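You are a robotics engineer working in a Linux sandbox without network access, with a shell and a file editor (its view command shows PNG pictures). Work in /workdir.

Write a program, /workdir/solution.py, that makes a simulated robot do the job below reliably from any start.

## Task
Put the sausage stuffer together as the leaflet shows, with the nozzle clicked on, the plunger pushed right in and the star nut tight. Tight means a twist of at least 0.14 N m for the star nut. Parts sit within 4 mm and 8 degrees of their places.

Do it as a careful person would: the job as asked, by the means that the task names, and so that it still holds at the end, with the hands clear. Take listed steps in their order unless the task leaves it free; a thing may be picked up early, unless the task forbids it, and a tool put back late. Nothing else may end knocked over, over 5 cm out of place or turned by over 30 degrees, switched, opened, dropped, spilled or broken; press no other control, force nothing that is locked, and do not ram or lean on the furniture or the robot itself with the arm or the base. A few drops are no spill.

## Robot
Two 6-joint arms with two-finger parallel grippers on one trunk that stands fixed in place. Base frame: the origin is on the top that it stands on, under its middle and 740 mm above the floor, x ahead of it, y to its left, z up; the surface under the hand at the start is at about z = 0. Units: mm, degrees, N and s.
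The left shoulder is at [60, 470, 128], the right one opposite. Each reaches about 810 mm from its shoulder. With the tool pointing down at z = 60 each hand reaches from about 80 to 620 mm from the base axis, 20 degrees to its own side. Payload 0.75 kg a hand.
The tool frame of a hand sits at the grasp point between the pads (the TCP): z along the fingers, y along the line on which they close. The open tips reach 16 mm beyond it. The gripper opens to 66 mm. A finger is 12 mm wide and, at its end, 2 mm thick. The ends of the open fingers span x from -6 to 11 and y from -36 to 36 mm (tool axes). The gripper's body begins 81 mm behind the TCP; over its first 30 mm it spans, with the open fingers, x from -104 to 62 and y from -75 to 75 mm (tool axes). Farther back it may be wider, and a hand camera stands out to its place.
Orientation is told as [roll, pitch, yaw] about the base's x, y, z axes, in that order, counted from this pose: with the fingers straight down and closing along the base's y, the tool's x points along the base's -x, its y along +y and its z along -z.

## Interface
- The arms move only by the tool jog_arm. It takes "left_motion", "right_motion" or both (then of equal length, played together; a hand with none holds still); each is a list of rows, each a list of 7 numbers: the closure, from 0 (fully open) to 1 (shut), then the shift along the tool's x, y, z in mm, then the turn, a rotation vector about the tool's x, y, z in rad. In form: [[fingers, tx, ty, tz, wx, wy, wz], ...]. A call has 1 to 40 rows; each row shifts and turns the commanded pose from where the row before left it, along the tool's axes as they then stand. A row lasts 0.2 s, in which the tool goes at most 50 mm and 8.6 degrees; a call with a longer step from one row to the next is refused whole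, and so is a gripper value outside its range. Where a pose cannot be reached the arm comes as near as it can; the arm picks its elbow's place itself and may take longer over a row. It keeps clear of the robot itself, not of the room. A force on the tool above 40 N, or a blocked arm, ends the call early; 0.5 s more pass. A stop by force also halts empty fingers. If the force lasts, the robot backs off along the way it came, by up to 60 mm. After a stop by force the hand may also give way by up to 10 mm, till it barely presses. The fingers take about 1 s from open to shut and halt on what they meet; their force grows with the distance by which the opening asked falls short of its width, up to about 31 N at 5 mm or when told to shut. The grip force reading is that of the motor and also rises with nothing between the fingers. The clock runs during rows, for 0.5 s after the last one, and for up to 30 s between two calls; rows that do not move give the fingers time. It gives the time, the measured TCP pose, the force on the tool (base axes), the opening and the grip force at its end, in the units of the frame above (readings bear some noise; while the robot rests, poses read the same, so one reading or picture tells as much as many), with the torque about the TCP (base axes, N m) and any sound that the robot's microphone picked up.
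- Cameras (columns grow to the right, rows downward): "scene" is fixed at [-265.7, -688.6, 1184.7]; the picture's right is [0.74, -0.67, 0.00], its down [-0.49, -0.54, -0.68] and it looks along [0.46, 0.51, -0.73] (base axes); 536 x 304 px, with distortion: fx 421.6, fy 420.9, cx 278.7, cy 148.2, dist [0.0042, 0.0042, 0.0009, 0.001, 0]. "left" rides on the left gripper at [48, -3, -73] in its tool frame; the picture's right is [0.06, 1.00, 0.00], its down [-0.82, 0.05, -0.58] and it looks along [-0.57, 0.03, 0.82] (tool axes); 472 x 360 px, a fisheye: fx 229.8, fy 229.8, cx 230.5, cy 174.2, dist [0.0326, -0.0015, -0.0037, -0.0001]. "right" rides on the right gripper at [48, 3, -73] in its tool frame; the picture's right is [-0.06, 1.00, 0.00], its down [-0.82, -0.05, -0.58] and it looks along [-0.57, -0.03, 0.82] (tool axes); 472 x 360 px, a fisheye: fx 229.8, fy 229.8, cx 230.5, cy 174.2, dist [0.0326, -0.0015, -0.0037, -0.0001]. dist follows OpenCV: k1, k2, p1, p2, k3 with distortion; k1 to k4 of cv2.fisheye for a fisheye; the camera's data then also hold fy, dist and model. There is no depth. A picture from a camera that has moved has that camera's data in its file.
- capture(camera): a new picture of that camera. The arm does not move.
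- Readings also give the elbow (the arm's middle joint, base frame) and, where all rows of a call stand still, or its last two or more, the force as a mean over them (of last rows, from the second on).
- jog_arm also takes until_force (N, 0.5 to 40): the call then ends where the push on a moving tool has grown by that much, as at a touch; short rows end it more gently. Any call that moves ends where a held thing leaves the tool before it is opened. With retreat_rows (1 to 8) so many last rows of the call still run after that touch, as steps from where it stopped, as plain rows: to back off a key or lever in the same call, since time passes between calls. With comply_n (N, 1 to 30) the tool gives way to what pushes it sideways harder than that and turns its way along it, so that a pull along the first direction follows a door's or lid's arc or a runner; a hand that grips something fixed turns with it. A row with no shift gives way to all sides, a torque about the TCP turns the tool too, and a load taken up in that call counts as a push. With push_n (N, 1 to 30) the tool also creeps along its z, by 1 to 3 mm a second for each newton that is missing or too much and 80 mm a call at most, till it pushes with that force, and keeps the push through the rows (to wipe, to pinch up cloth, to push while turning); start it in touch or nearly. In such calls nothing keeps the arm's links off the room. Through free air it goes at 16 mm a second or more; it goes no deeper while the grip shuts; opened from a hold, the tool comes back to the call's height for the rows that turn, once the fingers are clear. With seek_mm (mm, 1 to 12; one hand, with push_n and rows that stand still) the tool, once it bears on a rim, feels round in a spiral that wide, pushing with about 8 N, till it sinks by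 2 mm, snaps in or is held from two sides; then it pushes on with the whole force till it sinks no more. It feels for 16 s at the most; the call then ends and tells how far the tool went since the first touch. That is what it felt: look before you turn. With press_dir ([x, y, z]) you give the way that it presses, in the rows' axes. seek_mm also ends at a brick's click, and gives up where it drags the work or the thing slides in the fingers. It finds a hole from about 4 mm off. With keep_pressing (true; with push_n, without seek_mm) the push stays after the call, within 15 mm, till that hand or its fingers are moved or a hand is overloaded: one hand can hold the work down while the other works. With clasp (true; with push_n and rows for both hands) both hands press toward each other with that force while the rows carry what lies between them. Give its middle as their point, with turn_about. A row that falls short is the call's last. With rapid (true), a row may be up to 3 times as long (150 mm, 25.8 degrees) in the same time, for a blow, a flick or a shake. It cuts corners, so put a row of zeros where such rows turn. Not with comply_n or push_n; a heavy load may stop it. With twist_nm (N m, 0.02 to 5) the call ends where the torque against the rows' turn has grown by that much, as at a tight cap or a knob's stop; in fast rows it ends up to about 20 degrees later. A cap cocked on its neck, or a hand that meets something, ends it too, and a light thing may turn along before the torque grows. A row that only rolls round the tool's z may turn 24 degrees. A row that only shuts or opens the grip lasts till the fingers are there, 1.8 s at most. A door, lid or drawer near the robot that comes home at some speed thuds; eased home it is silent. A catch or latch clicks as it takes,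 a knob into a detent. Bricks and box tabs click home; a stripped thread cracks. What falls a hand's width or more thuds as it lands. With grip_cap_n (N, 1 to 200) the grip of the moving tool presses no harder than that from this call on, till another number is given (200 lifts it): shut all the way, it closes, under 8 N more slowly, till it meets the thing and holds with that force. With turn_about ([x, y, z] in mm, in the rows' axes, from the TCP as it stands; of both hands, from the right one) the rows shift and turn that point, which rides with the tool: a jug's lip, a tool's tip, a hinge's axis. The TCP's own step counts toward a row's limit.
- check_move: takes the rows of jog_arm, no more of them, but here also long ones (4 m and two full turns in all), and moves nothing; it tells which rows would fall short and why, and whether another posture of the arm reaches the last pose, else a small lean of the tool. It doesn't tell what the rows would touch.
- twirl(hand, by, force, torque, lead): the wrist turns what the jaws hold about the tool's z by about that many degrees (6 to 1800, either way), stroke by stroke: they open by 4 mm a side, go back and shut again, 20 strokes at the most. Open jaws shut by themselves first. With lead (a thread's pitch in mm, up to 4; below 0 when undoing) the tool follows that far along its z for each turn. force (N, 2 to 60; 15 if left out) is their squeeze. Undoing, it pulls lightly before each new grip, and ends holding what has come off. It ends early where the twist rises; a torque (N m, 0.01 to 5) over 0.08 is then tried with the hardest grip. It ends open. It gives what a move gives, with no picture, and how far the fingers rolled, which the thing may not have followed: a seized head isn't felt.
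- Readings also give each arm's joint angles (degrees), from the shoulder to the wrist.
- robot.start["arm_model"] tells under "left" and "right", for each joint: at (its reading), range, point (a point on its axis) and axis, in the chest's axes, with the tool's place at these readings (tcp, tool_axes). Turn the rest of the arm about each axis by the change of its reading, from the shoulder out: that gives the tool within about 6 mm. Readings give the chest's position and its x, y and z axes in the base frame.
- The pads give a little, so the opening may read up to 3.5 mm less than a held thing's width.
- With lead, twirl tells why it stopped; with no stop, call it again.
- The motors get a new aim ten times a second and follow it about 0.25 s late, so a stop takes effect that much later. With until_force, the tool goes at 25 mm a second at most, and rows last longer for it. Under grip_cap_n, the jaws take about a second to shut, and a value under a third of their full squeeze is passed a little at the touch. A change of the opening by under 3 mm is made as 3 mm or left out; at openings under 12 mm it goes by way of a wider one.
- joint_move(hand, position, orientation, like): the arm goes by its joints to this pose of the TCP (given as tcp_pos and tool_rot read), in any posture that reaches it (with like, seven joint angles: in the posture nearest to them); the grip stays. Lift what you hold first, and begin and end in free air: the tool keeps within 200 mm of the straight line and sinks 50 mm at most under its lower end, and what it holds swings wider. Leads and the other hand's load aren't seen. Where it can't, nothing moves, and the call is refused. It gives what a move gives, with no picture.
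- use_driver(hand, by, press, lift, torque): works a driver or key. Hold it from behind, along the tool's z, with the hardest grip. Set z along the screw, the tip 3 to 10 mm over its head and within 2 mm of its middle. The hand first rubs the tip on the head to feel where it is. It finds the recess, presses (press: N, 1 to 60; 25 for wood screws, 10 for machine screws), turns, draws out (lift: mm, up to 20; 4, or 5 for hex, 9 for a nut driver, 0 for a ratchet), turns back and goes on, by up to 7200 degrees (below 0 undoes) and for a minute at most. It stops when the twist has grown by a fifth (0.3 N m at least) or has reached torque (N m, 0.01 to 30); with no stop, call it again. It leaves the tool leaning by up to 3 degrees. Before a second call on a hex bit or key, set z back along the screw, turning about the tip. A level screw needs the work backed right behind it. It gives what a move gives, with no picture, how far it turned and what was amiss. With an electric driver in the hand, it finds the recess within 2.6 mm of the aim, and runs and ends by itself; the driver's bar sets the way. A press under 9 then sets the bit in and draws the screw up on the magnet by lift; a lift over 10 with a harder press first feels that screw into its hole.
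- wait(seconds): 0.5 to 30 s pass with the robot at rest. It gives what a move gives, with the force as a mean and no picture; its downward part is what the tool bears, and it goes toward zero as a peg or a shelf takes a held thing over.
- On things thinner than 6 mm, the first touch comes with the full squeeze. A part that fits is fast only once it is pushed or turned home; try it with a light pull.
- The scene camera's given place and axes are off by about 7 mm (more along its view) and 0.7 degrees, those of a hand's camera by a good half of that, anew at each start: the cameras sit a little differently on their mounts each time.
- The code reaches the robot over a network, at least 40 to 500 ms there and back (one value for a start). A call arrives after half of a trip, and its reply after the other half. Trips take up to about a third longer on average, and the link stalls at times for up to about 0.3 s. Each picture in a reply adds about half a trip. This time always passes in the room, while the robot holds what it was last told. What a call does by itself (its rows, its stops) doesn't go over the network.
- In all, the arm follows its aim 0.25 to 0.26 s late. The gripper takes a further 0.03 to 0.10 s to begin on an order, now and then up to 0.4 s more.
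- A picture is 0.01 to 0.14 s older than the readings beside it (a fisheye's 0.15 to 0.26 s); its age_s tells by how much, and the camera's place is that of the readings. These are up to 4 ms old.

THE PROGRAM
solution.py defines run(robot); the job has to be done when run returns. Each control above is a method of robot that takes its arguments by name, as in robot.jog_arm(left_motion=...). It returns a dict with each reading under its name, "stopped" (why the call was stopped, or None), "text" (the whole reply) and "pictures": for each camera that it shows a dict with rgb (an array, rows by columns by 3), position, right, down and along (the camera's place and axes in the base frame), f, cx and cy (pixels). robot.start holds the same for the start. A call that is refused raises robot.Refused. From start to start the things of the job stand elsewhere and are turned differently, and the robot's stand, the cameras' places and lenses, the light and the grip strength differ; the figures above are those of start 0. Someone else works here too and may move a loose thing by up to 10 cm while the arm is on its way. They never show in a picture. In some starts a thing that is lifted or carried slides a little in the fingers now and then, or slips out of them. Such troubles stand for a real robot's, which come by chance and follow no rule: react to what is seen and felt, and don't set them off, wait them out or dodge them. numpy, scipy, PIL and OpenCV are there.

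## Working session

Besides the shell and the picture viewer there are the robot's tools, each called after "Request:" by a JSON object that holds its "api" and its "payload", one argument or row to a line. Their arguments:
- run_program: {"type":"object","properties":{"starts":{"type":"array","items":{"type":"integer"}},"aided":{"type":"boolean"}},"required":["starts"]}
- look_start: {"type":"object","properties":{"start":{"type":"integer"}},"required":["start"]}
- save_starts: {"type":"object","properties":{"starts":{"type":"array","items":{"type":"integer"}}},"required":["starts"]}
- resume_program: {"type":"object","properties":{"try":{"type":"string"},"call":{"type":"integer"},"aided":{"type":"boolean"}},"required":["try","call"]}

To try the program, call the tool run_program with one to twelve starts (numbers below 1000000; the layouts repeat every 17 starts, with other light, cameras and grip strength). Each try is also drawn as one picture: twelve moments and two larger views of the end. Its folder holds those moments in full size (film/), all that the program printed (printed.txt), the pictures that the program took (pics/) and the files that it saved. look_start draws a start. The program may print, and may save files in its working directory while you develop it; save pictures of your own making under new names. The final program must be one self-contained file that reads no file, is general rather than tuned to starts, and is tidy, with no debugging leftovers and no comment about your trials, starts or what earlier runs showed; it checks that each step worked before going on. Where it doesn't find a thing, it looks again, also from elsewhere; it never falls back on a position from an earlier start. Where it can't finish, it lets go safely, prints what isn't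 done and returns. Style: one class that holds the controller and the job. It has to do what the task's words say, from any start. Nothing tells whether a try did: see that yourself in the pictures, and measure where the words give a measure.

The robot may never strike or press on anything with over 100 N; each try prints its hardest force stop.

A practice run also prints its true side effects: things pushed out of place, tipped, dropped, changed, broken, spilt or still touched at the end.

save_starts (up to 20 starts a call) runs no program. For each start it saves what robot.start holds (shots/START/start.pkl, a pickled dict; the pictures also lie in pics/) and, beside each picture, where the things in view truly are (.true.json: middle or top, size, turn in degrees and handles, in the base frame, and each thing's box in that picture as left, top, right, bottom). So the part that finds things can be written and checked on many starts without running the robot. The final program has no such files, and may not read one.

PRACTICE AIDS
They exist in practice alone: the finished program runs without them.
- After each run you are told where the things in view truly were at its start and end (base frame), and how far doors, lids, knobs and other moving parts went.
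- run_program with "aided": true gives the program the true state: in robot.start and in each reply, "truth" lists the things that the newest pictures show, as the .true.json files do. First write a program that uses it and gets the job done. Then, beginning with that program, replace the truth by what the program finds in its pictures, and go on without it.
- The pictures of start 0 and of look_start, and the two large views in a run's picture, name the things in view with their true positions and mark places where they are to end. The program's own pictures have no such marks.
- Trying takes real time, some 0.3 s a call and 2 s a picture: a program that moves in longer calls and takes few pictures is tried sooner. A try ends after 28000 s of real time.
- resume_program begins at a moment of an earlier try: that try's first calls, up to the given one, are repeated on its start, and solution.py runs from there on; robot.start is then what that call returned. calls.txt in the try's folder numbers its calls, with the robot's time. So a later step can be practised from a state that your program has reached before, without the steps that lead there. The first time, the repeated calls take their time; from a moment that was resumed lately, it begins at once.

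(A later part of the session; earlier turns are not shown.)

Request:
{"api": "run_program", "payload": {
  "starts": [0,2,4],
  "aided": true
}}

```text
start 0: the program ran to its end; ended at 513 s after 341 calls; force stops 0; side effects: none; picture: runs/016_start0/film.png
truly, at the start (base frame, mm): stuffer barrel middle [273.0, 259.0, 42.0], turned 10.0 degrees; plunger middle [308.0, -132.0, 33.0], turned -83.0 degrees; stuffer lever middle [570.0, -306.0, 8.0], turned -90.0 degrees; sausage nozzle middle [446.0, 379.0, 30.0], turned -141.0 degrees; star nut middle [448.0, 276.0, 11.0], turned 154.0 degrees; plunger rest middle [307.0, -124.0, 14.0], turned -83.0 degrees; barrel rest middle [269.0, 260.0, 15.0], turned -80.0 degrees; nozzle rest middle [444.0, 374.0, 13.0], turned -121.0 degrees; lever rest middle [561.0, -272.0, 8.0], turned 180.0 degrees; leaflet middle [703.0, 117.0, 133.0], turned -89.0 degrees
truly, at the end (base frame, mm): stuffer barrel middle [421.0, 119.0, 68.0], turned -1.0 degrees; plunger middle [421.0, 59.0, 68.0], turned -90.0 degrees; stuffer lever middle [570.0, -306.0, 8.0], turned -90.0 degrees; sausage nozzle middle [421.0, 225.0, 68.0], turned -6.0 degrees; star nut middle [448.0, 276.0, 11.0], turned 154.0 degrees; nozzle rest middle [444.0, 374.0, 13.0], turned -121.0 degrees; barrel rest middle [270.0, 261.0, 15.0], turned -80.0 degrees; plunger rest middle [307.0, -124.0, 14.0], turned -83.0 degrees

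start 2: the program ran to its end; ended at 484 s after 326 calls; force stops 0; side effects: none; picture: runs/016_start2/film.png
truly, at the start (base frame, mm): stuffer barrel middle [192.0, 253.0, 42.0], turned 30.0 degrees; plunger middle [279.0, -96.0, 33.0], turned -53.0 degrees; stuffer lever middle [455.0, -230.0, 8.0], turned -106.0 degrees; sausage nozzle middle [327.0, 401.0, 30.0], turned -75.0 degrees; star nut middle [550.0, 393.0, 11.0], turned -100.0 degrees; barrel rest middle [188.0, 253.0, 15.0], turned -60.0 degrees; nozzle rest middle [330.0, 397.0, 13.0], turned -55.0 degrees; leaflet middle [691.0, 198.0, 133.0], turned -92.0 degrees
truly, at the end (base frame, mm): stuffer barrel middle [420.0, 219.0, 68.0], turned -1.0 degrees; plunger middle [421.0, 158.0, 68.0], turned -90.0 degrees; stuffer lever middle [455.0, -230.0, 8.0], turned -106.0 degrees; sausage nozzle middle [420.0, 326.0, 70.0], turned -140.0 degrees; star nut middle [550.0, 393.0, 11.0], turned -100.0 degrees; nozzle rest middle [330.0, 397.0, 13.0], turned -55.0 degrees; barrel rest middle [188.0, 253.0, 15.0], turned -59.0 degrees; lever rest middle [496.0, -181.0, 8.0], turned -160.0 degrees; plunger rest middle [275.0, -90.0, 14.0], turned -52.0 degrees

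start 4: the program ran to its end; ended at 187 s after 95 calls; force stops 0; side effects: none; picture: runs/016_start4/film.png
truly, at the start (base frame, mm): stuffer barrel middle [100.0, 159.0, 42.0], turned 22.0 degrees; plunger middle [123.0, -172.0, 33.0], turned -117.0 degrees; stuffer lever middle [394.0, -205.0, 6.0], turned -175.0 degrees; sausage nozzle middle [195.0, 370.0, 30.0], turned -108.0 degrees; star nut middle [376.0, 300.0, 11.0], turned 18.0 degrees; nozzle rest middle [195.0, 364.0, 13.0], turned -88.0 degrees; leaflet middle [608.0, 157.0, 133.0], turned -90.0 degrees; barrel rest middle [96.0, 159.0, 15.0], turned -68.0 degrees; lever rest middle [380.0, -290.0, 8.0], turned 180.0 degrees
truly, at the end (base frame, mm): stuffer barrel middle [105.0, 159.0, 42.0], turned -165.0 degrees; plunger middle [123.0, -172.0, 33.0], turned -117.0 degrees; stuffer lever middle [394.0, -205.0, 6.0], turned -175.0 degrees; sausage nozzle middle [195.0, 370.0, 30.0], turned -108.0 degrees; star nut middle [376.0, 300.0, 11.0], turned 18.0 degrees; barrel rest middle [100.0, 163.0, 15.0], turned -75.0 degrees; leaflet middle [608.0, 157.0, 133.0], turned -90.0 degrees; lever rest middle [380.0, -290.0, 8.0], turned 180.0 degrees; nozzle rest middle [195.0, 364.0, 13.0], turned -88.0 degrees; plunger rest middle [126.0, -165.0, 14.0], turned -117.0 degrees
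n.py", line 1185, in script
    a.fit_barrel(); a.mark('barrel')
    ~~~~~~~~~~~~^^
  File "solution.py", line 1045, in fit_barrel
    self.orient(hand)
    ~~~~~~~~~~~^^^^^^
  File "solution.py", line 1004, in orient
    raise RuntimeError("the part has slipped")
RuntimeError: the part has slipped
```

```bash
cd /workdir; ls; wc -l src/*; cat mk.sh; cat src/a_geo.py src/b_shape.py src/c_things.py
```

```text
__pycache__
mk.sh
pics
runs
shots
solution.py
src
start0
tmp
   75 src/a_geo.py
  110 src/b_shape.py
  120 src/c_find.py
   81 src/c_things.py
  151 src/c_vision.py
   64 src/d_arm.py
  151 src/e_motion.py
  136 src/f_look.py
  143 src/g_hand.py
   98 src/h_job.py
 1129 total
cd /workdir; cat src/a_geo.py src/b_shape.py src/c_things.py src/c_vision.py src/c_find.py src/[d-h]_*.py "$@" > solution.py; python3 -m py_compile solution.py
"""Puts the sausage stuffer together: barrel, nozzle, plunger, lever and star nut.

The parts are found by fitting outline models to the hand cameras' pictures. The stuffer's base
serves as the calibration target for both arms. Units are mm, degrees, N and s; poses are 4 x 4
matrices in the robot's base frame unless told otherwise.
"""
import itertools
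from types import SimpleNamespace as Record

import cv2
import numpy as np
from scipy.spatial import ConvexHull
from scipy.spatial.transform import Rotation

X, Y, Z = np.eye(3)


# ---------------------------------------------------------------- poses

def frame(rotation=np.eye(3), origin=(0, 0, 0)):
    pose = np.eye(4)
    pose[:3, :3], pose[:3, 3] = rotation, origin
    return pose


def shift(x=0.0, y=0.0, z=0.0):
    return frame(origin=(x, y, z))


def twist(step):
    """The pose given by a shift and a rotation vector (rad)."""
    return frame(cv2.Rodrigues(np.array(step[3:], float))[0], step[:3])


def untwist(pose):
    return np.r_[pose[:3, 3], Rotation.from_matrix(pose[:3, :3]).as_rotvec()]


def turn(axis, degrees):
    return twist(np.r_[0, 0, 0, axis * np.radians(degrees)])


def inv(pose):
    return frame(pose[:3, :3].T, -pose[:3, :3].T @ pose[:3, 3])


def apply(pose, points):
    return np.asarray(points, float) @ pose[:3, :3].T + pose[:3, 3]


def adjoint(pose):
    """Carries a small twist from the pose's own axes into those of its parent."""
    rotation = pose[:3, :3]
    return np.block([[rotation, np.cross(pose[:3, 3], rotation.T).T], [0 * rotation, rotation]])


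def unit(vectors):
    return vectors / (np.linalg.norm(vectors, axis=-1, keepdims=True) + 1e-12)


def angle(first, second):
    return np.degrees(np.arccos(np.clip(unit(first) @ unit(second), -1, 1)))


def heading(vector):
    return np.degrees(np.arctan2(vector[1], vector[0]))


def spread(mm, degrees):
    """The covariance of a twist with these deviations (one number, or one for each axis)."""
    return np.diag(np.r_[np.ones(3) * mm, np.ones(3) * np.radians(degrees)] ** 2)


def between(first, second, share):
    return first @ twist(untwist(inv(first) @ second) * share)


# ---------------------------------------------------------------- shapes
# A shape has `edges` (samples: point, tangent and the normals of the two faces that meet there),
# `rings` (slices of round surfaces: centre, axis, radius, and the normal's axial and radial part),
# `hulls` (the planes of its convex pieces) and `corners` (their points).

SAMPLE_STEP = 2.5


def shape(edges=(), rings=(), corners=()):
    return Record(edges=np.array(edges, float).reshape(-1, 4, 3), rings=np.array(rings, float).reshape(-1, 9),
                  corners=list(corners), hulls=[np.unique(ConvexHull(c).equations.round(6), axis=0) for c in corners])


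def edge(start, end, first, second):
    count = max(1, round(np.linalg.norm(end - start) / SAMPLE_STEP))
    return [(start + (end - start) * (k + 0.5) / count, unit(end - start), first, second) for k in range(count)]


def block(corners):
    """A convex solid with flat faces."""
    hull, edges = ConvexHull(corners), []
    for k, (face, neighbours) in enumerate(zip(hull.simplices, hull.neighbors)):
        for other in neighbours[neighbours > k]:
            normals = hull.equations[[k, other], :3]
            if angle(*normals) > 12:
                edges += edge(*hull.points[np.intersect1d(face, hull.simplices[other])], *normals)
    return shape(edges, corners=[hull.points])


def box(xs, ys, zs):
    return block(list(itertools.product(xs, ys, zs)))


def circle(radius, count=16):
    around = (np.arange(count) + 0.5) * 2 * np.pi / count
    return radius * np.c_[np.cos(around), np.sin(around), 0 * around]


def rim(outline, normal):
    """The mouth of a hole in a face with this normal."""
    outline = np.array(outline, float)
    return shape([e for start, end in zip(outline, np.roll(outline, -1, 0)) for e in edge(start, end, normal, normal)])


def lathe(*profile):
    """A round solid about z, from its (height, radius) pairs in rising order."""
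    profile = np.array(profile, float)
    runs = np.diff(profile, axis=0)
    normals = unit(np.c_[-runs[:, 1], runs[:, 0]])
    edges, rings, corners = [], [], []
    for (height, radius), first, second in zip(profile[1:], normals, normals[1:]):
        if angle(first, second) > 30:
            edges += [(radius * out + height * Z, np.cross(Z, out), first[0] * Z + first[1] * out, second[0] * Z + second[1] * out)
                      for out in circle(1, max(12, int(2 * np.pi * radius / SAMPLE_STEP)))]
    for start, run, normal in zip(profile, runs, normals):
        if normal[1] > 0.3:
            count = max(1, round(run[0] / SAMPLE_STEP))
            rings += [(0, 0, height, *Z, radius, *normal) for height, radius in start + np.outer(np.arange(count) + 0.5, run / count)]
            corners.append(np.concatenate([circle(radius) + height * Z for height, radius in (start, start + run)]))
    return shape(edges, rings, corners)


def moved(body, pose):
    edges, rings = body.edges @ pose[:3, :3].T, body.rings.copy()
    edges[:, 0] += pose[:3, 3]
    rings[:, :3], rings[:, 3:6] = apply(pose, rings[:, :3]), rings[:, 3:6] @ pose[:3, :3].T
    return shape(edges, rings, [apply(pose, c) for c in body.corners])


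def gap(body, points):
    """About how far each point lies outside the shape; below zero inside."""
    return np.min([(points @ h[:, :3].T + h[:, 3]).max(1) for h in body.hulls], axis=0)


def joined(*bodies, fused=False):
    """Several shapes as one. Fused ones show no edge where they touch."""
    edges = [b.edges[np.all([gap(o, b.edges[:, 0]) > 0.05 for o in bodies if o is not b], axis=0)] if fused else b.edges
             for b in bodies]
    return shape(np.concatenate(edges), np.concatenate([b.rings for b in bodies]), [c for b in bodies for c in b.corners])


def outline(body, eye):
    """The samples of a shape that show as edges from this point: points and tangents."""
    points, tangents, first, second = body.edges.transpose(1, 0, 2)
    sight = unit(eye - points)
    facing = np.maximum((first * sight).sum(1), (second * sight).sum(1)) > 0.02
    found = [(points[facing], tangents[facing])]
    centre, axis, (radius, axial, radial) = body.rings[:, :3], body.rings[:, 3:6], body.rings[:, 6:].T[..., None]
    height = ((eye - centre) * axis).sum(1, keepdims=True)
    across = eye - centre - height * axis
    cosine = (radius - height * axial / radial) / np.linalg.norm(across, axis=1, keepdims=True)
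    grazed = abs(cosine[:, 0]) < 0.98
    for side in (1, -1):
        out = cosine * unit(across) + side * np.sqrt(np.maximum(1 - cosine ** 2, 0)) * np.cross(axis, unit(across))
        found.append(((centre + radius * out)[grazed], (radial * axis - axial * out)[grazed]))
    return [np.concatenate(column) for column in zip(*found)]


def hidden(body, eye, points, margin):
    """Which of the points the shape, grown by the margin, hides from the eye."""
    result = np.zeros(len(points), bool)
    for hull in body.hulls:
        slope = (points - eye) @ hull[:, :3].T
        crossing = -(hull[:, :3] @ eye + hull[:, 3] - margin) / np.where(slope == 0, 1e-9, slope)
        enters = np.where(slope < 0, crossing, 0).max(1)
        leaves = np.where(slope >= 0, crossing, np.inf).min(1)
        result |= (enters < leaves) & (enters < 1)
    return result


# ---------------------------------------------------------------- the things
# The base's x runs along the barrel toward the lever's post. Each long part has its x the same way
# as it lies on the base, but the lever, whose x runs from its hole to its handle.

ALONG_X = turn(Y, 90)
BORE_Y, BORE_Z = -17.2, 65.3
STUD = np.array([128.5, 53.0, 91.0])
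POST_TOP = 72.5
BOARD_TOP = 17.7
BASE_HEIGHT = 2.3    # of the board's lower edge over the table


def cradle(xs, ys, slot, floor, top, bevel):
    """A plate that stands on the board, with a slot about the barrel's axis."""
    ears = [block([(x, y, z) for x in xs for y, z in ((end, floor), (end, top), (BORE_Y + side * slot, floor),
                                                      (BORE_Y + side * slot, top - bevel), (BORE_Y + side * (slot + bevel), top))])
            for side, end in zip((-1, 1), ys)]
    return joined(box(xs, ys, (BOARD_TOP, floor)), *ears, fused=True)


def finger(side):
    """A finger's hull in tool axes when the grip is shut."""
    corners = [(-0.8, 0.1, 16), (8.1, 0.1, 16), (-0.8, 1.5, 16), (8.1, 1.5, 16), (-6.5, 0, 0), (11.4, 0, 0),
               (-25, 7, -53), (19.5, 5.8, -38), (23, 20.6, -41), (27, 6.6, -56), (27, 24, -56), (-25, 24, -56),
               (-25, 8, -81), (-25, 30, -81), (27, 8, -81), (27, 30, -81)]
    return block(np.array(corners) * (1, side, 1))


def fingertips(width):
    """The ends of both fingers, as they show in the hand's own camera."""
    corners = [(x, y, 16) for x in (-0.8, 8.1) for y in (0.1, 0.9)] + [(x, y, -25) for x in (-15.3, 17.5) for y in (4.2, 15)]
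    tips = joined(*[block((corners + Y * width / 2) * (1, side, 1)) for side in (1, -1)])
    tips.edges = tips.edges[tips.edges[:, 0, 2] > -23]
    return tips


FINGERS = {side: finger(side) for side in (1, -1)}
GRIPPER_BODY = box((-40, 62), (-75, 75), (-200, -81))
FINGER_POINTS = FINGERS[1].edges[::2, 0]
BODY_POINTS = np.array([(x, y, z) for x in np.linspace(-104, 62, 9) for y in np.linspace(-75, 75, 9) for z in (-81, -111)]
                       + [(x, y, -62) for x in (35, 62) for y in (-15, 0, 15)])
SHAPES = {
    "base": joined(
        box((-161, 161), (-81.5, 80.3), (0, BOARD_TOP)),
        cradle((-136.6, -128.5), (-50.8, 16.4), 13.0, 53.3, 85.4, 3.8),
        cradle((-19.2, -10.9), (-60.8, 26.4), 28.9, 37.5, 77.4, 4.1),
        cradle((43.2, 55.3), (-78.8, 10.7), 9.1, 56.2, 72.6, 2.6),
        moved(lathe((BOARD_TOP, 0), (BOARD_TOP, 17.7), (22.5, 17.7), (22.5, 11), (POST_TOP, 11), (POST_TOP, 3.8),
                    (STUD[2], 3.8), (STUD[2], 0)), shift(*STUD[:2]))),
    "barrel": moved(joined(
        lathe((-78, 0), (-78, 10), (-76.3, 11.7), (-63.5, 11.7), (-63.5, 15), (-61.5, 15), (-61.5, 12), (-51.8, 12), (-51.8, 25.9),
              (-49.6, 28), (47, 28), (50.7, 33.1), (54, 33.1), (54, 28), (78, 28), (78, 0)),
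        rim(circle(8, 20) - 78 * Z, -Z), rim(circle(25, 60) + 78 * Z, Z)), ALONG_X),
    "nozzle": moved(lathe((-42.5, 0), (-42.5, 8), (-1.3, 10), (18, 17.2), (42.5, 17.2), (42.5, 0)), ALONG_X),
    "plunger": joined(
        moved(lathe((-108, 0), (-108, 19.5), (-103.7, 23.5), (-82, 23.5), (-82, 0)), ALONG_X),
        box((-82, 108), (-8.2, 8.2), (-8, 8)),
        moved(lathe((8, 3.7), (23, 3.7), (26, 2), (26, 0)), shift(91.5))),
    "lever": joined(
        block([(x, side * y, z) for x, y in ((-124.5, 8), (-120.5, 12), (62, 12)) for side in (1, -1) for z in (-3, 3)]),
        box((62, 124.5), (-10.4, 10.4), (-7, 7)),
        *[rim(np.array(points) + side * 3 * Z, side * Z) for side in (1, -1) for points in (
            circle(4, 10) - 111.2 * X, [(-47.4, -4.2, 0), (-15.4, -4.2, 0), (-15.4, 4.2, 0), (-47.4, 4.2, 0)])]),
    "leaflet": block([(x, y, z) for x in (-215, 215) for y, z in ((0, 0), (40, 0), (165, 268), (193, 250))]),
    "nut": joined(
        block([apply(turn(Z, 60 * k + side * 7), (15.8, 0, z)) for k in range(6) for side in (1, -1) for z in (-2, 11)]),
        lathe((-11, 0), (-11, 8), (-2, 8))),
}
# For each part: the height at which it is looked for, its width in the grip, how far the fingers
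# open for it, where along it and facing which way it is taken, how far the fingertips reach below
# its middle, and the lean that suits the hand.
PARTS = {
    "barrel": Record(height=40, width=55, gape=66, spots=(0,), yaws=(0,), depth=10, lean=10, round=True),
    "nozzle": Record(height=28, width=33, gape=56, spots=(23,), yaws=(0,), depth=7, lean=20, round=True),
    "plunger": Record(height=30, width=15, gape=40, spots=(15, 0, 28), yaws=(180,), depth=11, lean=20, round=False),
    "lever": Record(height=8, width=23, gape=44, spots=(0, 10, -10, 20, -20, 30), yaws=(180,), depth=4.3, lean=5, round=False),
    "nut": Record(height=11, width=29, gape=52, spots=(0,), yaws=range(0, 360, 60), depth=3.5, lean=15, round=False),
}
SEATS = {"barrel": shift(-75.9, BORE_Y, BORE_Z), "nozzle": shift(-180, BORE_Y, BORE_Z), "plunger": shift(-10, BORE_Y, BORE_Z)}
```

```bash
cd /workdir; cat src/c_vision.py src/c_find.py
```

```text
# ---------------------------------------------------------------- pictures

def project(view, points):
    """The pixels of points given in the camera's axes."""
    k = view.lens["dist"]
    radius = np.hypot(points[..., 0], points[..., 1]) + 1e-9
    off_axis = np.arctan2(radius, points[..., 2])
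    square = np.minimum(off_axis, 1.45) ** 2
    scale = off_axis * (1 + square * (k[0] + square * (k[1] + square * (k[2] + square * k[3])))) / radius
    return points[..., :2] * scale[..., None] * (view.lens["f"], view.lens["fy"]) + (view.lens["cx"], view.lens["cy"])


def sample(image, pixels, outside=0):
    """Reads an image between its pixels; `pixels` is an array of rows by columns by 2."""
    return cv2.remap(image, pixels.astype(np.float32), None, cv2.INTER_LINEAR, borderValue=(outside,) * 4)


def make_view(picture):
    """A picture as brightness, redness and blueness, with its camera's pose as read."""
    logs = np.log(cv2.GaussianBlur(picture["rgb"].astype(np.float32), (0, 0), 0.7) + 12)
    colour = np.dstack([logs.mean(2), logs[..., 0] - logs[..., 1], logs[..., 2] - logs[..., 1]])
    axes = Rotation.from_matrix(np.array([picture["right"], picture["down"], picture["along"]]).T).as_matrix()
    blocked = np.ones(colour.shape[:2], np.uint8)
    blocked[3:-3, 3:-3] = 0
    return Record(lens=picture, colour=colour, contrast=colour * np.float32([1, 2, 2]), blocked=blocked,
                  read=frame(axes, picture["position"]), edge_maps=None, tones=None)


def block_out(view, body, pose, pixels):
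    """Marks where a shape covers the picture, with a border of so many pixels."""
    cover, into = np.zeros_like(view.blocked), inv(view.pose) @ pose
    for corners in body.corners:
        facets = apply(into, corners[ConvexHull(corners).simplices])
        shares = np.linspace(0, 1, 8, endpoint=False)[:, None]
        borders = facets[:, :, None] + shares * (np.roll(facets, -1, 1) - facets)[:, :, None]
        for border in borders.reshape(len(facets), -1, 3):
            if border[:, 2].max() > 0:
                border[:, 2] = np.maximum(border[:, 2], 0)
                cv2.fillPoly(cover, [np.round(project(view, border)).astype(np.int32)], 1)
    view.blocked |= cv2.dilate(cover, cv2.getStructuringElement(cv2.MORPH_ELLIPSE, (2 * pixels + 1,) * 2))


def seen_edges(view, body, pose, hiders):
    """The edge samples that the view should show: points, pixels, normals and weights."""
    into = inv(view.pose) @ pose
    eye = inv(into)[:3, 3]
    points, tangents = outline(body, eye)
    pixels = project(view, apply(into, points))
    keep = sample(view.blocked, pixels[None], 1)[0] == 0
    keep[keep] = ~hidden(body, eye, points[keep], -0.35)
    for other, place in hiders:
        relative = inv(place) @ pose
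        keep[keep] = ~hidden(other, apply(relative, eye), apply(relative, points[keep]), 0.7)
    points, pixels = points[keep], pixels[keep]
    along = (project(view, apply(into, points + 0.1 * tangents[keep])) - pixels) * 10 * SAMPLE_STEP
    return Record(points=points, pixels=pixels, normals=unit(along[:, ::-1] * (1, -1)), into=into,
                  weights=np.minimum(np.linalg.norm(along, axis=1) / 4, 1.5))


def strength(step):
    """How surely a step of this contrast is an edge, from 0 to 1."""
    return step ** 2 / (step ** 2 + 0.1 ** 2)


def edge_terms(view, body, pose, hiders, reach):
    """Matches a shape's edges to the picture, looking about `reach` pixels to their sides.

    Gives the normal equations for a twist of the pose, the weight of the edges that were found and
    that of all edges in view.
    """
    seen = seen_edges(view, body, pose, hiders)
    if len(seen.points) < 8:
        return np.zeros((6, 6)), np.zeros(6), 0.0, 0.0
    offsets = np.arange(-int(2.5 * reach) - 2, int(2.5 * reach) + 2.1, 0.5)
    lines = seen.pixels[:, None] + offsets[:, None] * seen.normals[:, None]
    aside = seen.normals[:, None, ::-1] * (1, -1)
    profiles = sum(sample(view.contrast, lines + k * aside) for k in (-1, 0, 1)) / 3
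    steps = np.linalg.norm(profiles[:, 4:] - profiles[:, :-4], axis=2)
    before, middle, after = steps[:, :-2], steps[:, 1:-1], steps[:, 2:]
    peaks = (middle >= before) & (middle > after) & (sample(view.blocked, lines, 1)[:, 3:-3] == 0)
    places = offsets[3:-3] + 0.25 * np.clip((before - after) / np.minimum(before + after - 2 * middle, -1e-6), -1, 1)
    scores = peaks * strength(middle) * np.exp(-0.5 * (places / reach) ** 2)
    best = np.arange(len(scores)), scores.argmax(1)
    weights = scores[best] * seen.weights
    slopes = np.stack([((project(view, apply(seen.into, seen.points + 0.05 * axis)) - seen.pixels) * seen.normals).sum(1) / 0.05
                       for axis in (X, Y, Z)], axis=1)
    slopes = np.c_[slopes, np.cross(seen.points, slopes)]
    weighted = slopes.T * weights / (1.5 * reach) ** 2
    return weighted @ slopes, weighted @ places[best], weights.sum(), seen.weights.sum()


def fit(body, pose, views, hiders, prior, reaches=(4, 3, 2, 1.5, 1, 1, 1)):
    """Fits a shape's pose to its edges in the views, each of whose cameras may be off by its slack.

    `prior` is the covariance of the given pose in its own axes. The result has the pose, the share
    of the edges that were found (`support`), their `weight` and the pose's `information`.
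    """
    start, own = pose, np.zeros((len(views), 6))
    for reach in reaches:
        information, pull, terms, found, total = np.zeros((6, 6)), np.zeros(6), [], 0.0, 1e-9
        for view, offset in zip(views, own):
            matrix, vector, weight, size = edge_terms(view, body, pose @ twist(offset), hiders, reach)
            carry = adjoint(inv(pose) @ view.pose)
            slack = carry @ view.slack @ carry.T
            give = np.linalg.inv(np.eye(6) + matrix @ slack)
            terms.append((slack, give @ matrix, give @ (vector + matrix @ offset)))
            information, pull, found, total = information + terms[-1][1], pull + terms[-1][2], found + weight, total + size
        stiffness = np.linalg.inv(prior)
        step = np.linalg.solve(information + stiffness, pull - stiffness @ untwist(inv(start) @ pose))
        pose = pose @ twist(step)
        own = [slack @ (vector - matrix @ step) for slack, matrix, vector in terms]
    return Record(pose=pose, support=found / total, weight=found, information=(information + information.T) / 2)


def edge_maps(view):
    """For eight directions, how much of an edge runs across that direction near each pixel."""
    if view.edge_maps is None:
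        right, down = (cv2.Sobel(view.contrast, -1, *order) / 4 for order in ((1, 0), (0, 1)))
        maps = np.array([strength(np.linalg.norm(right * np.cos(a) + down * np.sin(a), axis=2)) for a in np.arange(8) * np.pi / 8])
        maps = np.array([cv2.GaussianBlur(m, (0, 0), 1.2) for m in maps - 0.7 * np.roll(maps, 4, axis=0)])
        view.edge_maps = np.where(view.blocked, 0.15, maps)
    return view.edge_maps


def best_match(body, pose, views, hiders, doubt):
    """Of many poses scattered about the given one, with the covariance `doubt`, the one that matches best."""
    chance = np.random.default_rng(0)
    for scale in (1.2, 0.4):
        steps = np.r_[np.zeros((1, 6)), chance.multivariate_normal(np.zeros(6), doubt * scale ** 2, 1500, check_valid="ignore")]
        trials = np.tile(np.eye(4), (len(steps), 1, 1))
        trials[:, :3, :3], trials[:, :3, 3] = Rotation.from_rotvec(steps[:, 3:]).as_matrix(), steps[:, :3]
        trials, scores = pose @ trials, np.zeros(len(steps))
        for view in views:
            seen, maps = seen_edges(view, body, pose, hiders), edge_maps(view)
            pick = slice(None, None, len(seen.points) // 250 + 1)
            into = inv(view.pose) @ trials
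            pixels = project(view, seen.points[pick] @ into[:, :3, :3].transpose(0, 2, 1) + into[:, None, :3, 3])
            pixels = np.clip(np.round(pixels).astype(int), 0, np.array(maps.shape[:0:-1]) - 1)
            bins = np.round(np.arctan2(*seen.normals[pick].T[::-1]) * 8 / np.pi).astype(int) % 8
            scores += maps[bins, pixels[..., 1], pixels[..., 0]] @ seen.weights[pick] * pick.step
        pose = trials[np.argmax(scores)]
    return pose


def match(body, pose, views, hiders, doubt):
    """Finds a shape near a pose that is known only roughly."""
    fits = [fit(body, best_match(body, pose, views, hiders, doubt), views, hiders, doubt),
            fit(body, pose, views, hiders, doubt, (9, 7, 5, 4, 3, 2, 1.5, 1, 1, 1))]
    return max(fits, key=lambda result: result.weight * result.support)


# ---------------------------------------------------------------- searching the table

CELL = 3.0
TABLE = np.stack(np.meshgrid(np.arange(30, 721, CELL), np.arange(-600, 661, CELL)), axis=-1)

# For each thing, slices of its shape: the tone, the slice's height in the shape, and how much the
# same tone just outside the slice speaks against it.
LOOKS = {
    "base": (("board", 15, 1.0), ("red", 45, 0.0)),
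    "leaflet": (("white", 3, 1.0), ("white", 60, 0.0)),
    "barrel": (("steel", 0, 1.0),),
    "nozzle": (("white", 0, 1.0),),
    "plunger": (("cream", 0, 1.0),),
    "lever": (("red", 0, 1.0), ("board", 5, 0.5)),
    "nut": (("black", 4, 1.5),),
}
# How far off a pose found by tones alone may be.
ROUGH = {
    "base": spread((6, 6, 12), (3, 3, 2)),
    "leaflet": spread((10, 5, 2), (1, 1, 2)),
    "barrel": spread((16, 5, 5), (0.1, 1.5, 4)),
    "nozzle": spread(5, (0.1, 3, 4)),
    "plunger": spread((16, 4, 5), (3, 2, 3)),
    "lever": spread((20, 4, 5), (8, 2, 3)),
    "nut": spread(4, (1, 1, 20)),
}


def ramp(values, low, high):
    return np.clip((values - low) / (high - low), 0, 1)


def tones(view):
    """How well each pixel suits each material, judged against the bare table around it."""
    if view.tones is None:
        colour = view.colour
        bare = (abs(colour[..., 1:] - (0.14, -0.22)) < 0.11).all(2) & (view.blocked == 0) & (colour[..., 0] > 4.2)
        usual = np.median(colour[bare], axis=0) if bare.sum() > 500 else np.float32([4.95, 0.14, -0.22])
        bare = (bare & (abs(colour - usual) < (0.4, 0.07, 0.07)).all(2)).astype(np.float32)[..., None]
        sums = cv2.GaussianBlur(np.dstack([bare * (colour - usual), bare]), (0, 0), 22)
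        light, red, blue = (colour - usual - sums[..., :3] / (sums[..., 3:] + 0.03)).transpose(2, 0, 1)
        view.tones = {
            "red": ramp(red + blue, 0.35, 0.6),
            "board": ramp(red + 0.3 * blue, 0.08, 0.18) * ramp(-light, 0.1, 0.3),
            "white": ramp(light, 0.05, 0.25) * ramp(blue - red, 0.1, 0.22),
            "steel": ramp(blue - red - 0.3 * np.minimum(light, 0), 0.04, 0.14) * ramp(light, -2.2, -1.5) * ramp(-light, -0.4, -0.2),
            "cream": ramp(light - 1.5 * blue - red, 0.08, 0.25) * ramp(-red, -0.09, -0.04) * ramp(-blue, -0.12, -0.06),
            "black": ramp(-light, 0.7, 1.1) * ramp(-red, -0.3, -0.15),
            "table": ramp(-abs(red), -0.14, -0.08) * ramp(-abs(blue), -0.14, -0.08) * ramp(light, -0.7, -0.45),
        }
    return view.tones


def top_view(views, tone, height, hiders):
    """A tone as it lies in a level plane over the table; near views count the most."""
    points, total, weights = np.dstack([TABLE, np.full(TABLE.shape[:2], height)]), 0.0, 0.0
    for view in views:
        local = apply(inv(view.pose), points)
        pixels = project(view, local)
        weight = (sample(view.blocked, pixels, 1) == 0) * (300 / np.maximum(np.linalg.norm(local, axis=2), 250)) ** 4
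        for body, pose in hiders:
            eye, corners = apply(inv(pose), view.pose[:3, 3]), np.concatenate(body.corners)
            behind = weight > 0.01
            behind[behind] = hidden(box(*zip(corners.min(0), corners.max(0))), eye, apply(inv(pose), points[behind]), 4.0)
            weight[behind] *= ~hidden(body, eye, apply(inv(pose), points[behind]), 4.0)
        total, weights = total + weight * sample(tones(view)[tone].astype(np.float32), pixels), weights + weight
    return np.float32(total / (weights + 0.05))


def section(name, level):
    """A level slice of a thing on a square grid: the grid's points and their distances from the thing."""
    size = int(np.linalg.norm(np.concatenate(SHAPES[name].corners)[:, :2], axis=1).max() / CELL) + 6
    steps = np.arange(-size, size + 1) * CELL
    points = np.stack(np.meshgrid(steps, steps, level), axis=-1)[:, :, 0]
    return points, gap(SHAPES[name], points.reshape(-1, 3)).reshape(points.shape[:2])


def candidates(views, name, height, hiders, count):
    """The likeliest level poses of a thing at this height, by its tones."""
    yaws = np.array({"nut": (0, 30), "leaflet": range(-108, -71, 3)}.get(name, range(0, 360, 6)))
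    scores = 0.0
    for tone, level, against in LOOKS[name]:
        distance, plan = section(name, level)[1], top_view(views, tone, height + level, hiders)
        inside, halo = distance < -1, (distance > 5) & (distance < 14) & (cv2.dilate(np.uint8(distance < 0), np.ones((11, 11))) > 0)
        kernel, middle = np.float32(inside / inside.sum() - against * halo / halo.sum()), (len(distance) // 2,) * 2
        scores = scores + np.array([cv2.filter2D(plan, -1, cv2.warpAffine(kernel, cv2.getRotationMatrix2D(middle, -yaw, 1), kernel.shape),
                                                 borderType=cv2.BORDER_CONSTANT) for yaw in yaws.tolist()]) / len(LOOKS[name])
    found = []
    while len(found) < count and scores.max() > 0.25:
        k, row, column = np.unravel_index(scores.argmax(), scores.shape)
        found.append(shift(*TABLE[row, column], height) @ turn(Z, yaws[k]))
        scores[abs((yaws - yaws[k] + 180) % 360 - 180) < 60, max(row - 12, 0):row + 13, max(column - 12, 0):column + 13] = 0
    return found


def recognise(name, pose, view, hiders, doubt):
    """Matches a thing to one view, whose pose is taken as right; `merit` is zero unless it is there."""
    view = Record(**{**vars(view), "slack": np.zeros((6, 6)), "edge_maps": edge_maps(view), "tones": tones(view)})
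    if len(seen_edges(view, SHAPES[name], pose, hiders).points) < 10:
        return Record(pose=pose, merit=0.0, support=0.0, weight=0.0, likeness=0.0)
    found, shares = match(SHAPES[name], pose, [view], hiders, doubt), []
    for tone, level, _ in LOOKS[name]:
        points, distance = section(name, level)
        pixels = project(view, apply(inv(view.pose) @ found.pose, points[distance < -1]))[None]
        free = sample(view.blocked, pixels, 1) == 0
        shares += [sample(view.tones[tone].astype(np.float32), pixels)[free].mean()] if free.sum() > 5 else []
    found.likeness = np.mean(shares) if shares else 0.0
    found.merit = found.weight * found.support * found.likeness * (found.support > 0.5 and found.likeness > 0.3 and found.weight > 12)
    return found


def search(name, height, views, hiders):
    """The pose in which the views show a thing best, or None."""
    fits = []
    for pose in candidates(views, name, height, hiders, 4):
        view = max(views, key=lambda view: seen_edges(view, SHAPES[name], pose, hiders).weights.sum())
        fits.append(recognise(name, pose, view, hiders, ROUGH[name]))
    return max((found for found in fits if found.merit), key=lambda found: found.merit, default=None)
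```

```bash
cd /workdir; cat src/d_arm.py src/e_motion.py
```

```text
# ---------------------------------------------------------------- the arms

SIDE = {"left": 1, "right": -1}
OTHER = {"left": "right", "right": "left"}
SHOULDER = {"left": np.array([60.0, 470, 128]), "right": np.array([60.0, -470, 128])}
LINKS = (((0, 0, 0), Z), ((0, 0, 0), Y), ((60, 0, 300), Y), ((0, 0, 200), Z), ((0, 0, 100), Y), ((0, 0, 199.7), Z))
JOINT_RANGE = np.array([[-60, -60, 22, -120, 12, -165], [73, 66, 143, 120, 122, 165]])
JOINT_PLAY = np.array([0.12, 0.55, 0.28, 0.12, 0.12, 0.12])    # how far friction holds a joint behind its aim
STIFFNESS = np.array([1300, 4500, 4500, 1000, 2700, 170])    # N mm for each degree behind the aim
OPENING = 66.0
TIP = np.array([3.5, 0.0, 16.0])    # the middle of the fingers' ends, in tool axes
# The calibration's numbers: each arm's joint offsets and camera mount, then the base's pose.
UNCALIBRATED = np.diag(np.r_[np.tile(np.r_[np.radians([1.5, 0.7, 0.8, 2.5, 2, 2]) ** 2, np.diag(spread(0.7, 0.35))], 2),
                             np.diag(spread((300, 300, 0.5), (0.1, 0.1, 30)))])
WOBBLE = spread(0.7, 0.2)    # what the calibration leaves unexplained in a camera's pose
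HAND_CAMERA = shift(48, 0, -73) @ turn(Y, -35)


def chain(hand, joints):
    """The tool's pose at these joint angles, and the twist (per rad) of each joint."""
    pose, twists = frame(origin=SHOULDER[hand]), []
    for (offset, axis), value in zip(LINKS, joints):
        axis = -SIDE[hand] * axis if axis[2] else axis
        pose = pose @ shift(*offset) @ turn(axis, value)
        axis = pose[:3, :3] @ axis
        twists.append(np.r_[np.cross(pose[:3, 3], axis), axis])
    return pose, np.array(twists).T


def joints_for(hand, pose):
    """The joint angles, elbow up, that bring the tool to this pose or as near as they can."""
    upper, fore, crank = np.hypot(60, 300), 300.0, np.arctan2(60, 300)
    wrist = apply(pose, (0, 0, -199.7)) - SHOULDER[hand]
    bend = np.arccos(np.clip((wrist @ wrist - upper ** 2 - fore ** 2) / (2 * upper * fore), -1, 1))
    lean = np.arctan2(np.hypot(*wrist[:2]), wrist[2]) - np.arctan2(fore * np.sin(bend), upper + fore * np.cos(bend))
    waist = np.arctan2(wrist[1], wrist[0])
    rest = (turn(Z, np.degrees(waist)) @ turn(Y, np.degrees(lean + bend)))[:3, :3].T @ pose[:3, :3]
    sign = -SIDE[hand]
    return np.degrees([sign * waist, lean - crank, bend + crank, sign * np.arctan2(rest[1, 2], rest[0, 2]),
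                       np.arccos(np.clip(rest[2, 2], -1, 1)), sign * np.arctan2(rest[2, 1], -rest[2, 0])])


def joint_room(hand, pose):
    """Degrees left to the nearest joint limit at this pose; below zero if it is out of reach."""
    joints = joints_for(hand, pose)
    return min((joints - JOINT_RANGE[0]).min(), (JOINT_RANGE[1] - joints).min())


def upright(origin, yaw=0.0, lean=0.0):
    """A tool pose with the fingers down, facing `yaw`, and leaning them that way by `lean`."""
    return frame(origin=origin) @ turn(Z, yaw) @ turn(Y, 180 - lean)


def holding(spot, yaw, lean, depth):
    """The tool's pose on a part that it takes at this x, with the fingertips so far below the part's middle."""
    beyond = (depth - 4.5 * abs(np.sin(np.radians(lean)))) / np.cos(np.radians(lean))
    return upright((spot, 0, 0), yaw, lean) @ shift(-TIP[0], 0, beyond - TIP[2])


def looking_at(target, distance, yaw, slant, roll=0.0):
    """The tool pose whose camera sees the target from that far, `slant` off the vertical."""
    return upright(target, yaw, slant) @ turn(Z, roll) @ shift(z=-distance) @ inv(HAND_CAMERA)


# ---------------------------------------------------------------- the controller and the job

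class Assembler:
    """Drives both arms, keeps track of the things on the table and does the job."""

    def __init__(self, robot):
        self.robot = robot
        self.reading = robot.start
        self.arms = {hand: Record(closure=0.0, lag=np.zeros(6), offsets=np.zeros(6), askew=None, mount=np.eye(4),
                                  bias=np.eye(4), load=None, grip=None, touching=False) for hand in SIDE}
        self.sightings = []
        self.doubt = UNCALIBRATED
        self.places = {}

    # ------------------------------------------------------------ moving

    def joints(self, hand):
        rotation = Rotation.from_euler("xyz", self.reading[hand + "_tool_rot"], degrees=True).as_matrix()
        return joints_for(hand, frame(rotation, self.reading[hand + "_tcp_pos"]) @ turn(Y, 180))

    def tool(self, hand):
        """Where the tool truly is, as far as the calibration knows."""
        arm = self.arms[hand]
        return arm.bias @ chain(hand, self.joints(hand) + arm.offsets)[0]

    def joints_at(self, hand, pose):
        """What the joints read when the tool truly is at this pose."""
        arm = self.arms[hand]
        return joints_for(hand, inv(arm.bias) @ pose) - arm.offsets

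    def drive(self, hand, aims, **options):
        """Aims the joints at each of these angles in turn, one row each."""
        arm, start = self.arms[hand], self.joints(hand)
        poses = [chain(hand, aim)[0] for aim in (start + arm.lag, *aims)]
        rows = [[arm.closure, *map(float, untwist(inv(first) @ second))] for first, second in zip(poses, poses[1:])]
        for first in range(0, len(rows), 40):
            self.reading = self.robot.jog_arm(**{hand + "_motion": rows[first:first + 40]}, **options)
            if self.reading["stopped"]:
                break
        arm.lag = np.zeros(6) if self.reading["stopped"] else aims[-1] - self.joints(hand)
        if not arm.touching:    # in free air, any lag beyond the play is sag, which stays made up for
            arm.lag = np.clip(arm.lag, -JOINT_PLAY, JOINT_PLAY)

    def glide(self, hand, goal, straight=True, speed=30.0):
        """One eased move through free air, at up to `speed` mm a row, with the friction taken up."""
        arm, here = self.arms[hand], self.tool(hand)
        start, end = self.joints(hand), self.joints_at(hand, goal)

        def path(shares):
            if straight:
                return np.array([self.joints_at(hand, between(here, goal, share)) for share in shares])
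            return start + np.outer(shares, end - start)

        poses = [chain(hand, joints)[0] for joints in path(np.linspace(0, 1, 7))]
        steps = np.array([untwist(inv(first) @ second) for first, second in zip(poses, poses[1:])])
        rows = 9.5 * max(np.linalg.norm(steps[:, :3], axis=1).max() / speed,
                         np.linalg.norm(steps[:, 3:], axis=1).max() / np.radians(min(7.0, speed / 3)))
        aims = path(0.5 - 0.5 * np.cos(np.linspace(0, np.pi, int(rows) + 2)))
        lag, lags = arm.lag, []
        for step in np.diff(aims, axis=0):
            wanted = np.where(abs(step) > 0.03, np.sign(step) * JOINT_PLAY, np.clip(lag, -JOINT_PLAY, JOINT_PLAY))
            lag = lag + np.clip(wanted - lag, -1.5, 1.5)
            lags.append(lag)
        self.drive(hand, aims[1:] + lags)

    def settle(self, hand, goal, point=(0, 0, 0), within=(1.0, 1.0), tries=10):
        """Nudges the joints till a point of the tool is at its goal, within so many mm level and in height.

        The shoulder, which sticks the most, is left alone while the other joints can make up for it.
        """
        arm = self.arms[hand]
        for _ in range(tries):
            here, joints = self.tool(hand), self.joints(hand)
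            miss = apply(goal, point) - apply(here, point)
            twisted = untwist(goal @ inv(here))[3:]
            if np.hypot(*miss[:2]) < within[0] and abs(miss[2]) < within[1] and np.degrees(np.linalg.norm(twisted)) < 1.2:
                return True
            weights = np.r_[1, 1, within[0] / within[1], 60, 60, 60]
            effect = adjoint(shift(*-apply(here, point))) @ chain(hand, joints)[1] * weights[:, None]
            step = np.degrees(np.linalg.lstsq(effect, np.r_[miss, twisted] * weights, rcond=1e-4)[0])
            if abs(step[1]) < 0.6:
                step = np.degrees(np.linalg.lstsq(effect * [1, 0, 1, 1, 1, 1], np.r_[miss, twisted] * weights, rcond=1e-4)[0])
            step = np.clip(step, -3, 3)
            lag = np.clip(arm.lag, -JOINT_PLAY, JOINT_PLAY)
            self.drive(hand, [joints + 0.85 * step + np.where(abs(step) > 0.04, 0.4 * lag + 0.6 * np.sign(step) * JOINT_PLAY, lag)])
        return False

    def press(self, hand, pose, point, force):
        """Aims the tool at a pose, and beyond it by as much as makes a point of it push with this force."""
        joints = self.joints_at(hand, pose)
        effect = adjoint(shift(*-apply(pose, point))) @ chain(hand, joints)[1]
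        start, end = self.joints(hand) + self.arms[hand].lag, joints + force @ effect[:3] / STIFFNESS
        self.drive(hand, np.linspace(start, end, int(abs(end - start).max() / 0.7) + 3)[1:])

    def sink(self, hand, point, height, limit=6.0, sideways=(0, 0, 0)):
        """Lowers a point of the tool by the shoulder alone, which keeps it on an almost plumb line.

        Tells whether it got down to the height before it bore on something with about `limit` N.
        """
        arm, here = self.arms[hand], self.tool(hand)
        effect = adjoint(shift(*-apply(here, point))) @ chain(hand, self.joints(hand))[1]
        aim = self.joints(hand) + sideways @ effect[:3] / STIFFNESS
        aim[1] = self.joints(hand)[1] + np.clip(arm.lag[1], 0, JOINT_PLAY[1])
        reach, arm.touching, free_lag = -effect[2, 1], True, JOINT_PLAY[1] + 0.7
        while apply(self.tool(hand), point)[2] > height + 0.3:
            before = self.joints(hand)[1]
            aim[1] += np.degrees(np.clip(apply(self.tool(hand), point)[2] - height, 1.5, 3) / reach)
            self.drive(hand, [aim])
            self.note("  sink", apply(self.tool(hand), point) - apply(here, point), arm.lag[1], self.reading[hand + "_force"])
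            if self.joints(hand)[1] > before + 0.1:
                free_lag = min(free_lag, max(arm.lag[1], JOINT_PLAY[1]))
            if arm.lag[1] > free_lag + limit * reach / STIFFNESS[1] or self.reading["stopped"]:
                return False
        return True

    def clearance(self, hand, pose, width, but=None):
        """How far the hand at this pose, opened so wide, and its load stay from the table and the things."""
        arm = self.arms[hand]
        points = np.concatenate([FINGER_POINTS + (0, width / 2, 0), (FINGER_POINTS + (0, width / 2, 0)) * (1, -1, 1), BODY_POINTS]
                                + ([apply(arm.grip, SHAPES[arm.load].edges[::3, 0])] if arm.load else []))
        points = apply(pose, points)
        least = points[:, 2].min()
        for body, place in self.hiders(but):
            local, corners = apply(inv(place), points), np.concatenate(body.corners)
            near = ((local > corners.min(0) - 60) & (local < corners.max(0) + 60)).all(1)
            if near.any():
                least = min(least, gap(body, local[near]).min())
        return least

    def travel(self, hand, goal):
        """Goes to a pose in free air, over the top of whatever is in the way."""
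        arm = self.arms[hand]
        arm.bias, arm.touching = np.eye(4), False
        here, width = self.tool(hand), self.reading[hand + "_grip_width"]
        wanted = min(30, *[self.clearance(hand, pose, width) - 3 for pose in (here, goal)])
        routes = []
        for height in (0, 140, 180, 220, 260, 300):
            stops = [here, *[shift(z=height - pose[2, 3]) @ pose for pose in (here, goal) if pose[2, 3] < height - 10], goal]
            joints = [self.joints_at(hand, stop) for stop in stops]
            clear = min(self.clearance(hand, chain(hand, first + (second - first) * share + arm.offsets)[0], width)
                        for first, second in zip(joints, joints[1:]) for share in np.arange(1, 12) / 12)
            routes.append((min(clear, wanted), -height, stops))
            if clear >= wanted:
                break
        for stop in max(routes, key=lambda route: route[:2])[2][1:]:
            self.glide(hand, stop, straight=False, speed=25.0 if arm.load else 40.0)

    def park(self, hand):
        self.travel(hand, upright((300, SIDE[hand] * 440, 260)))
```

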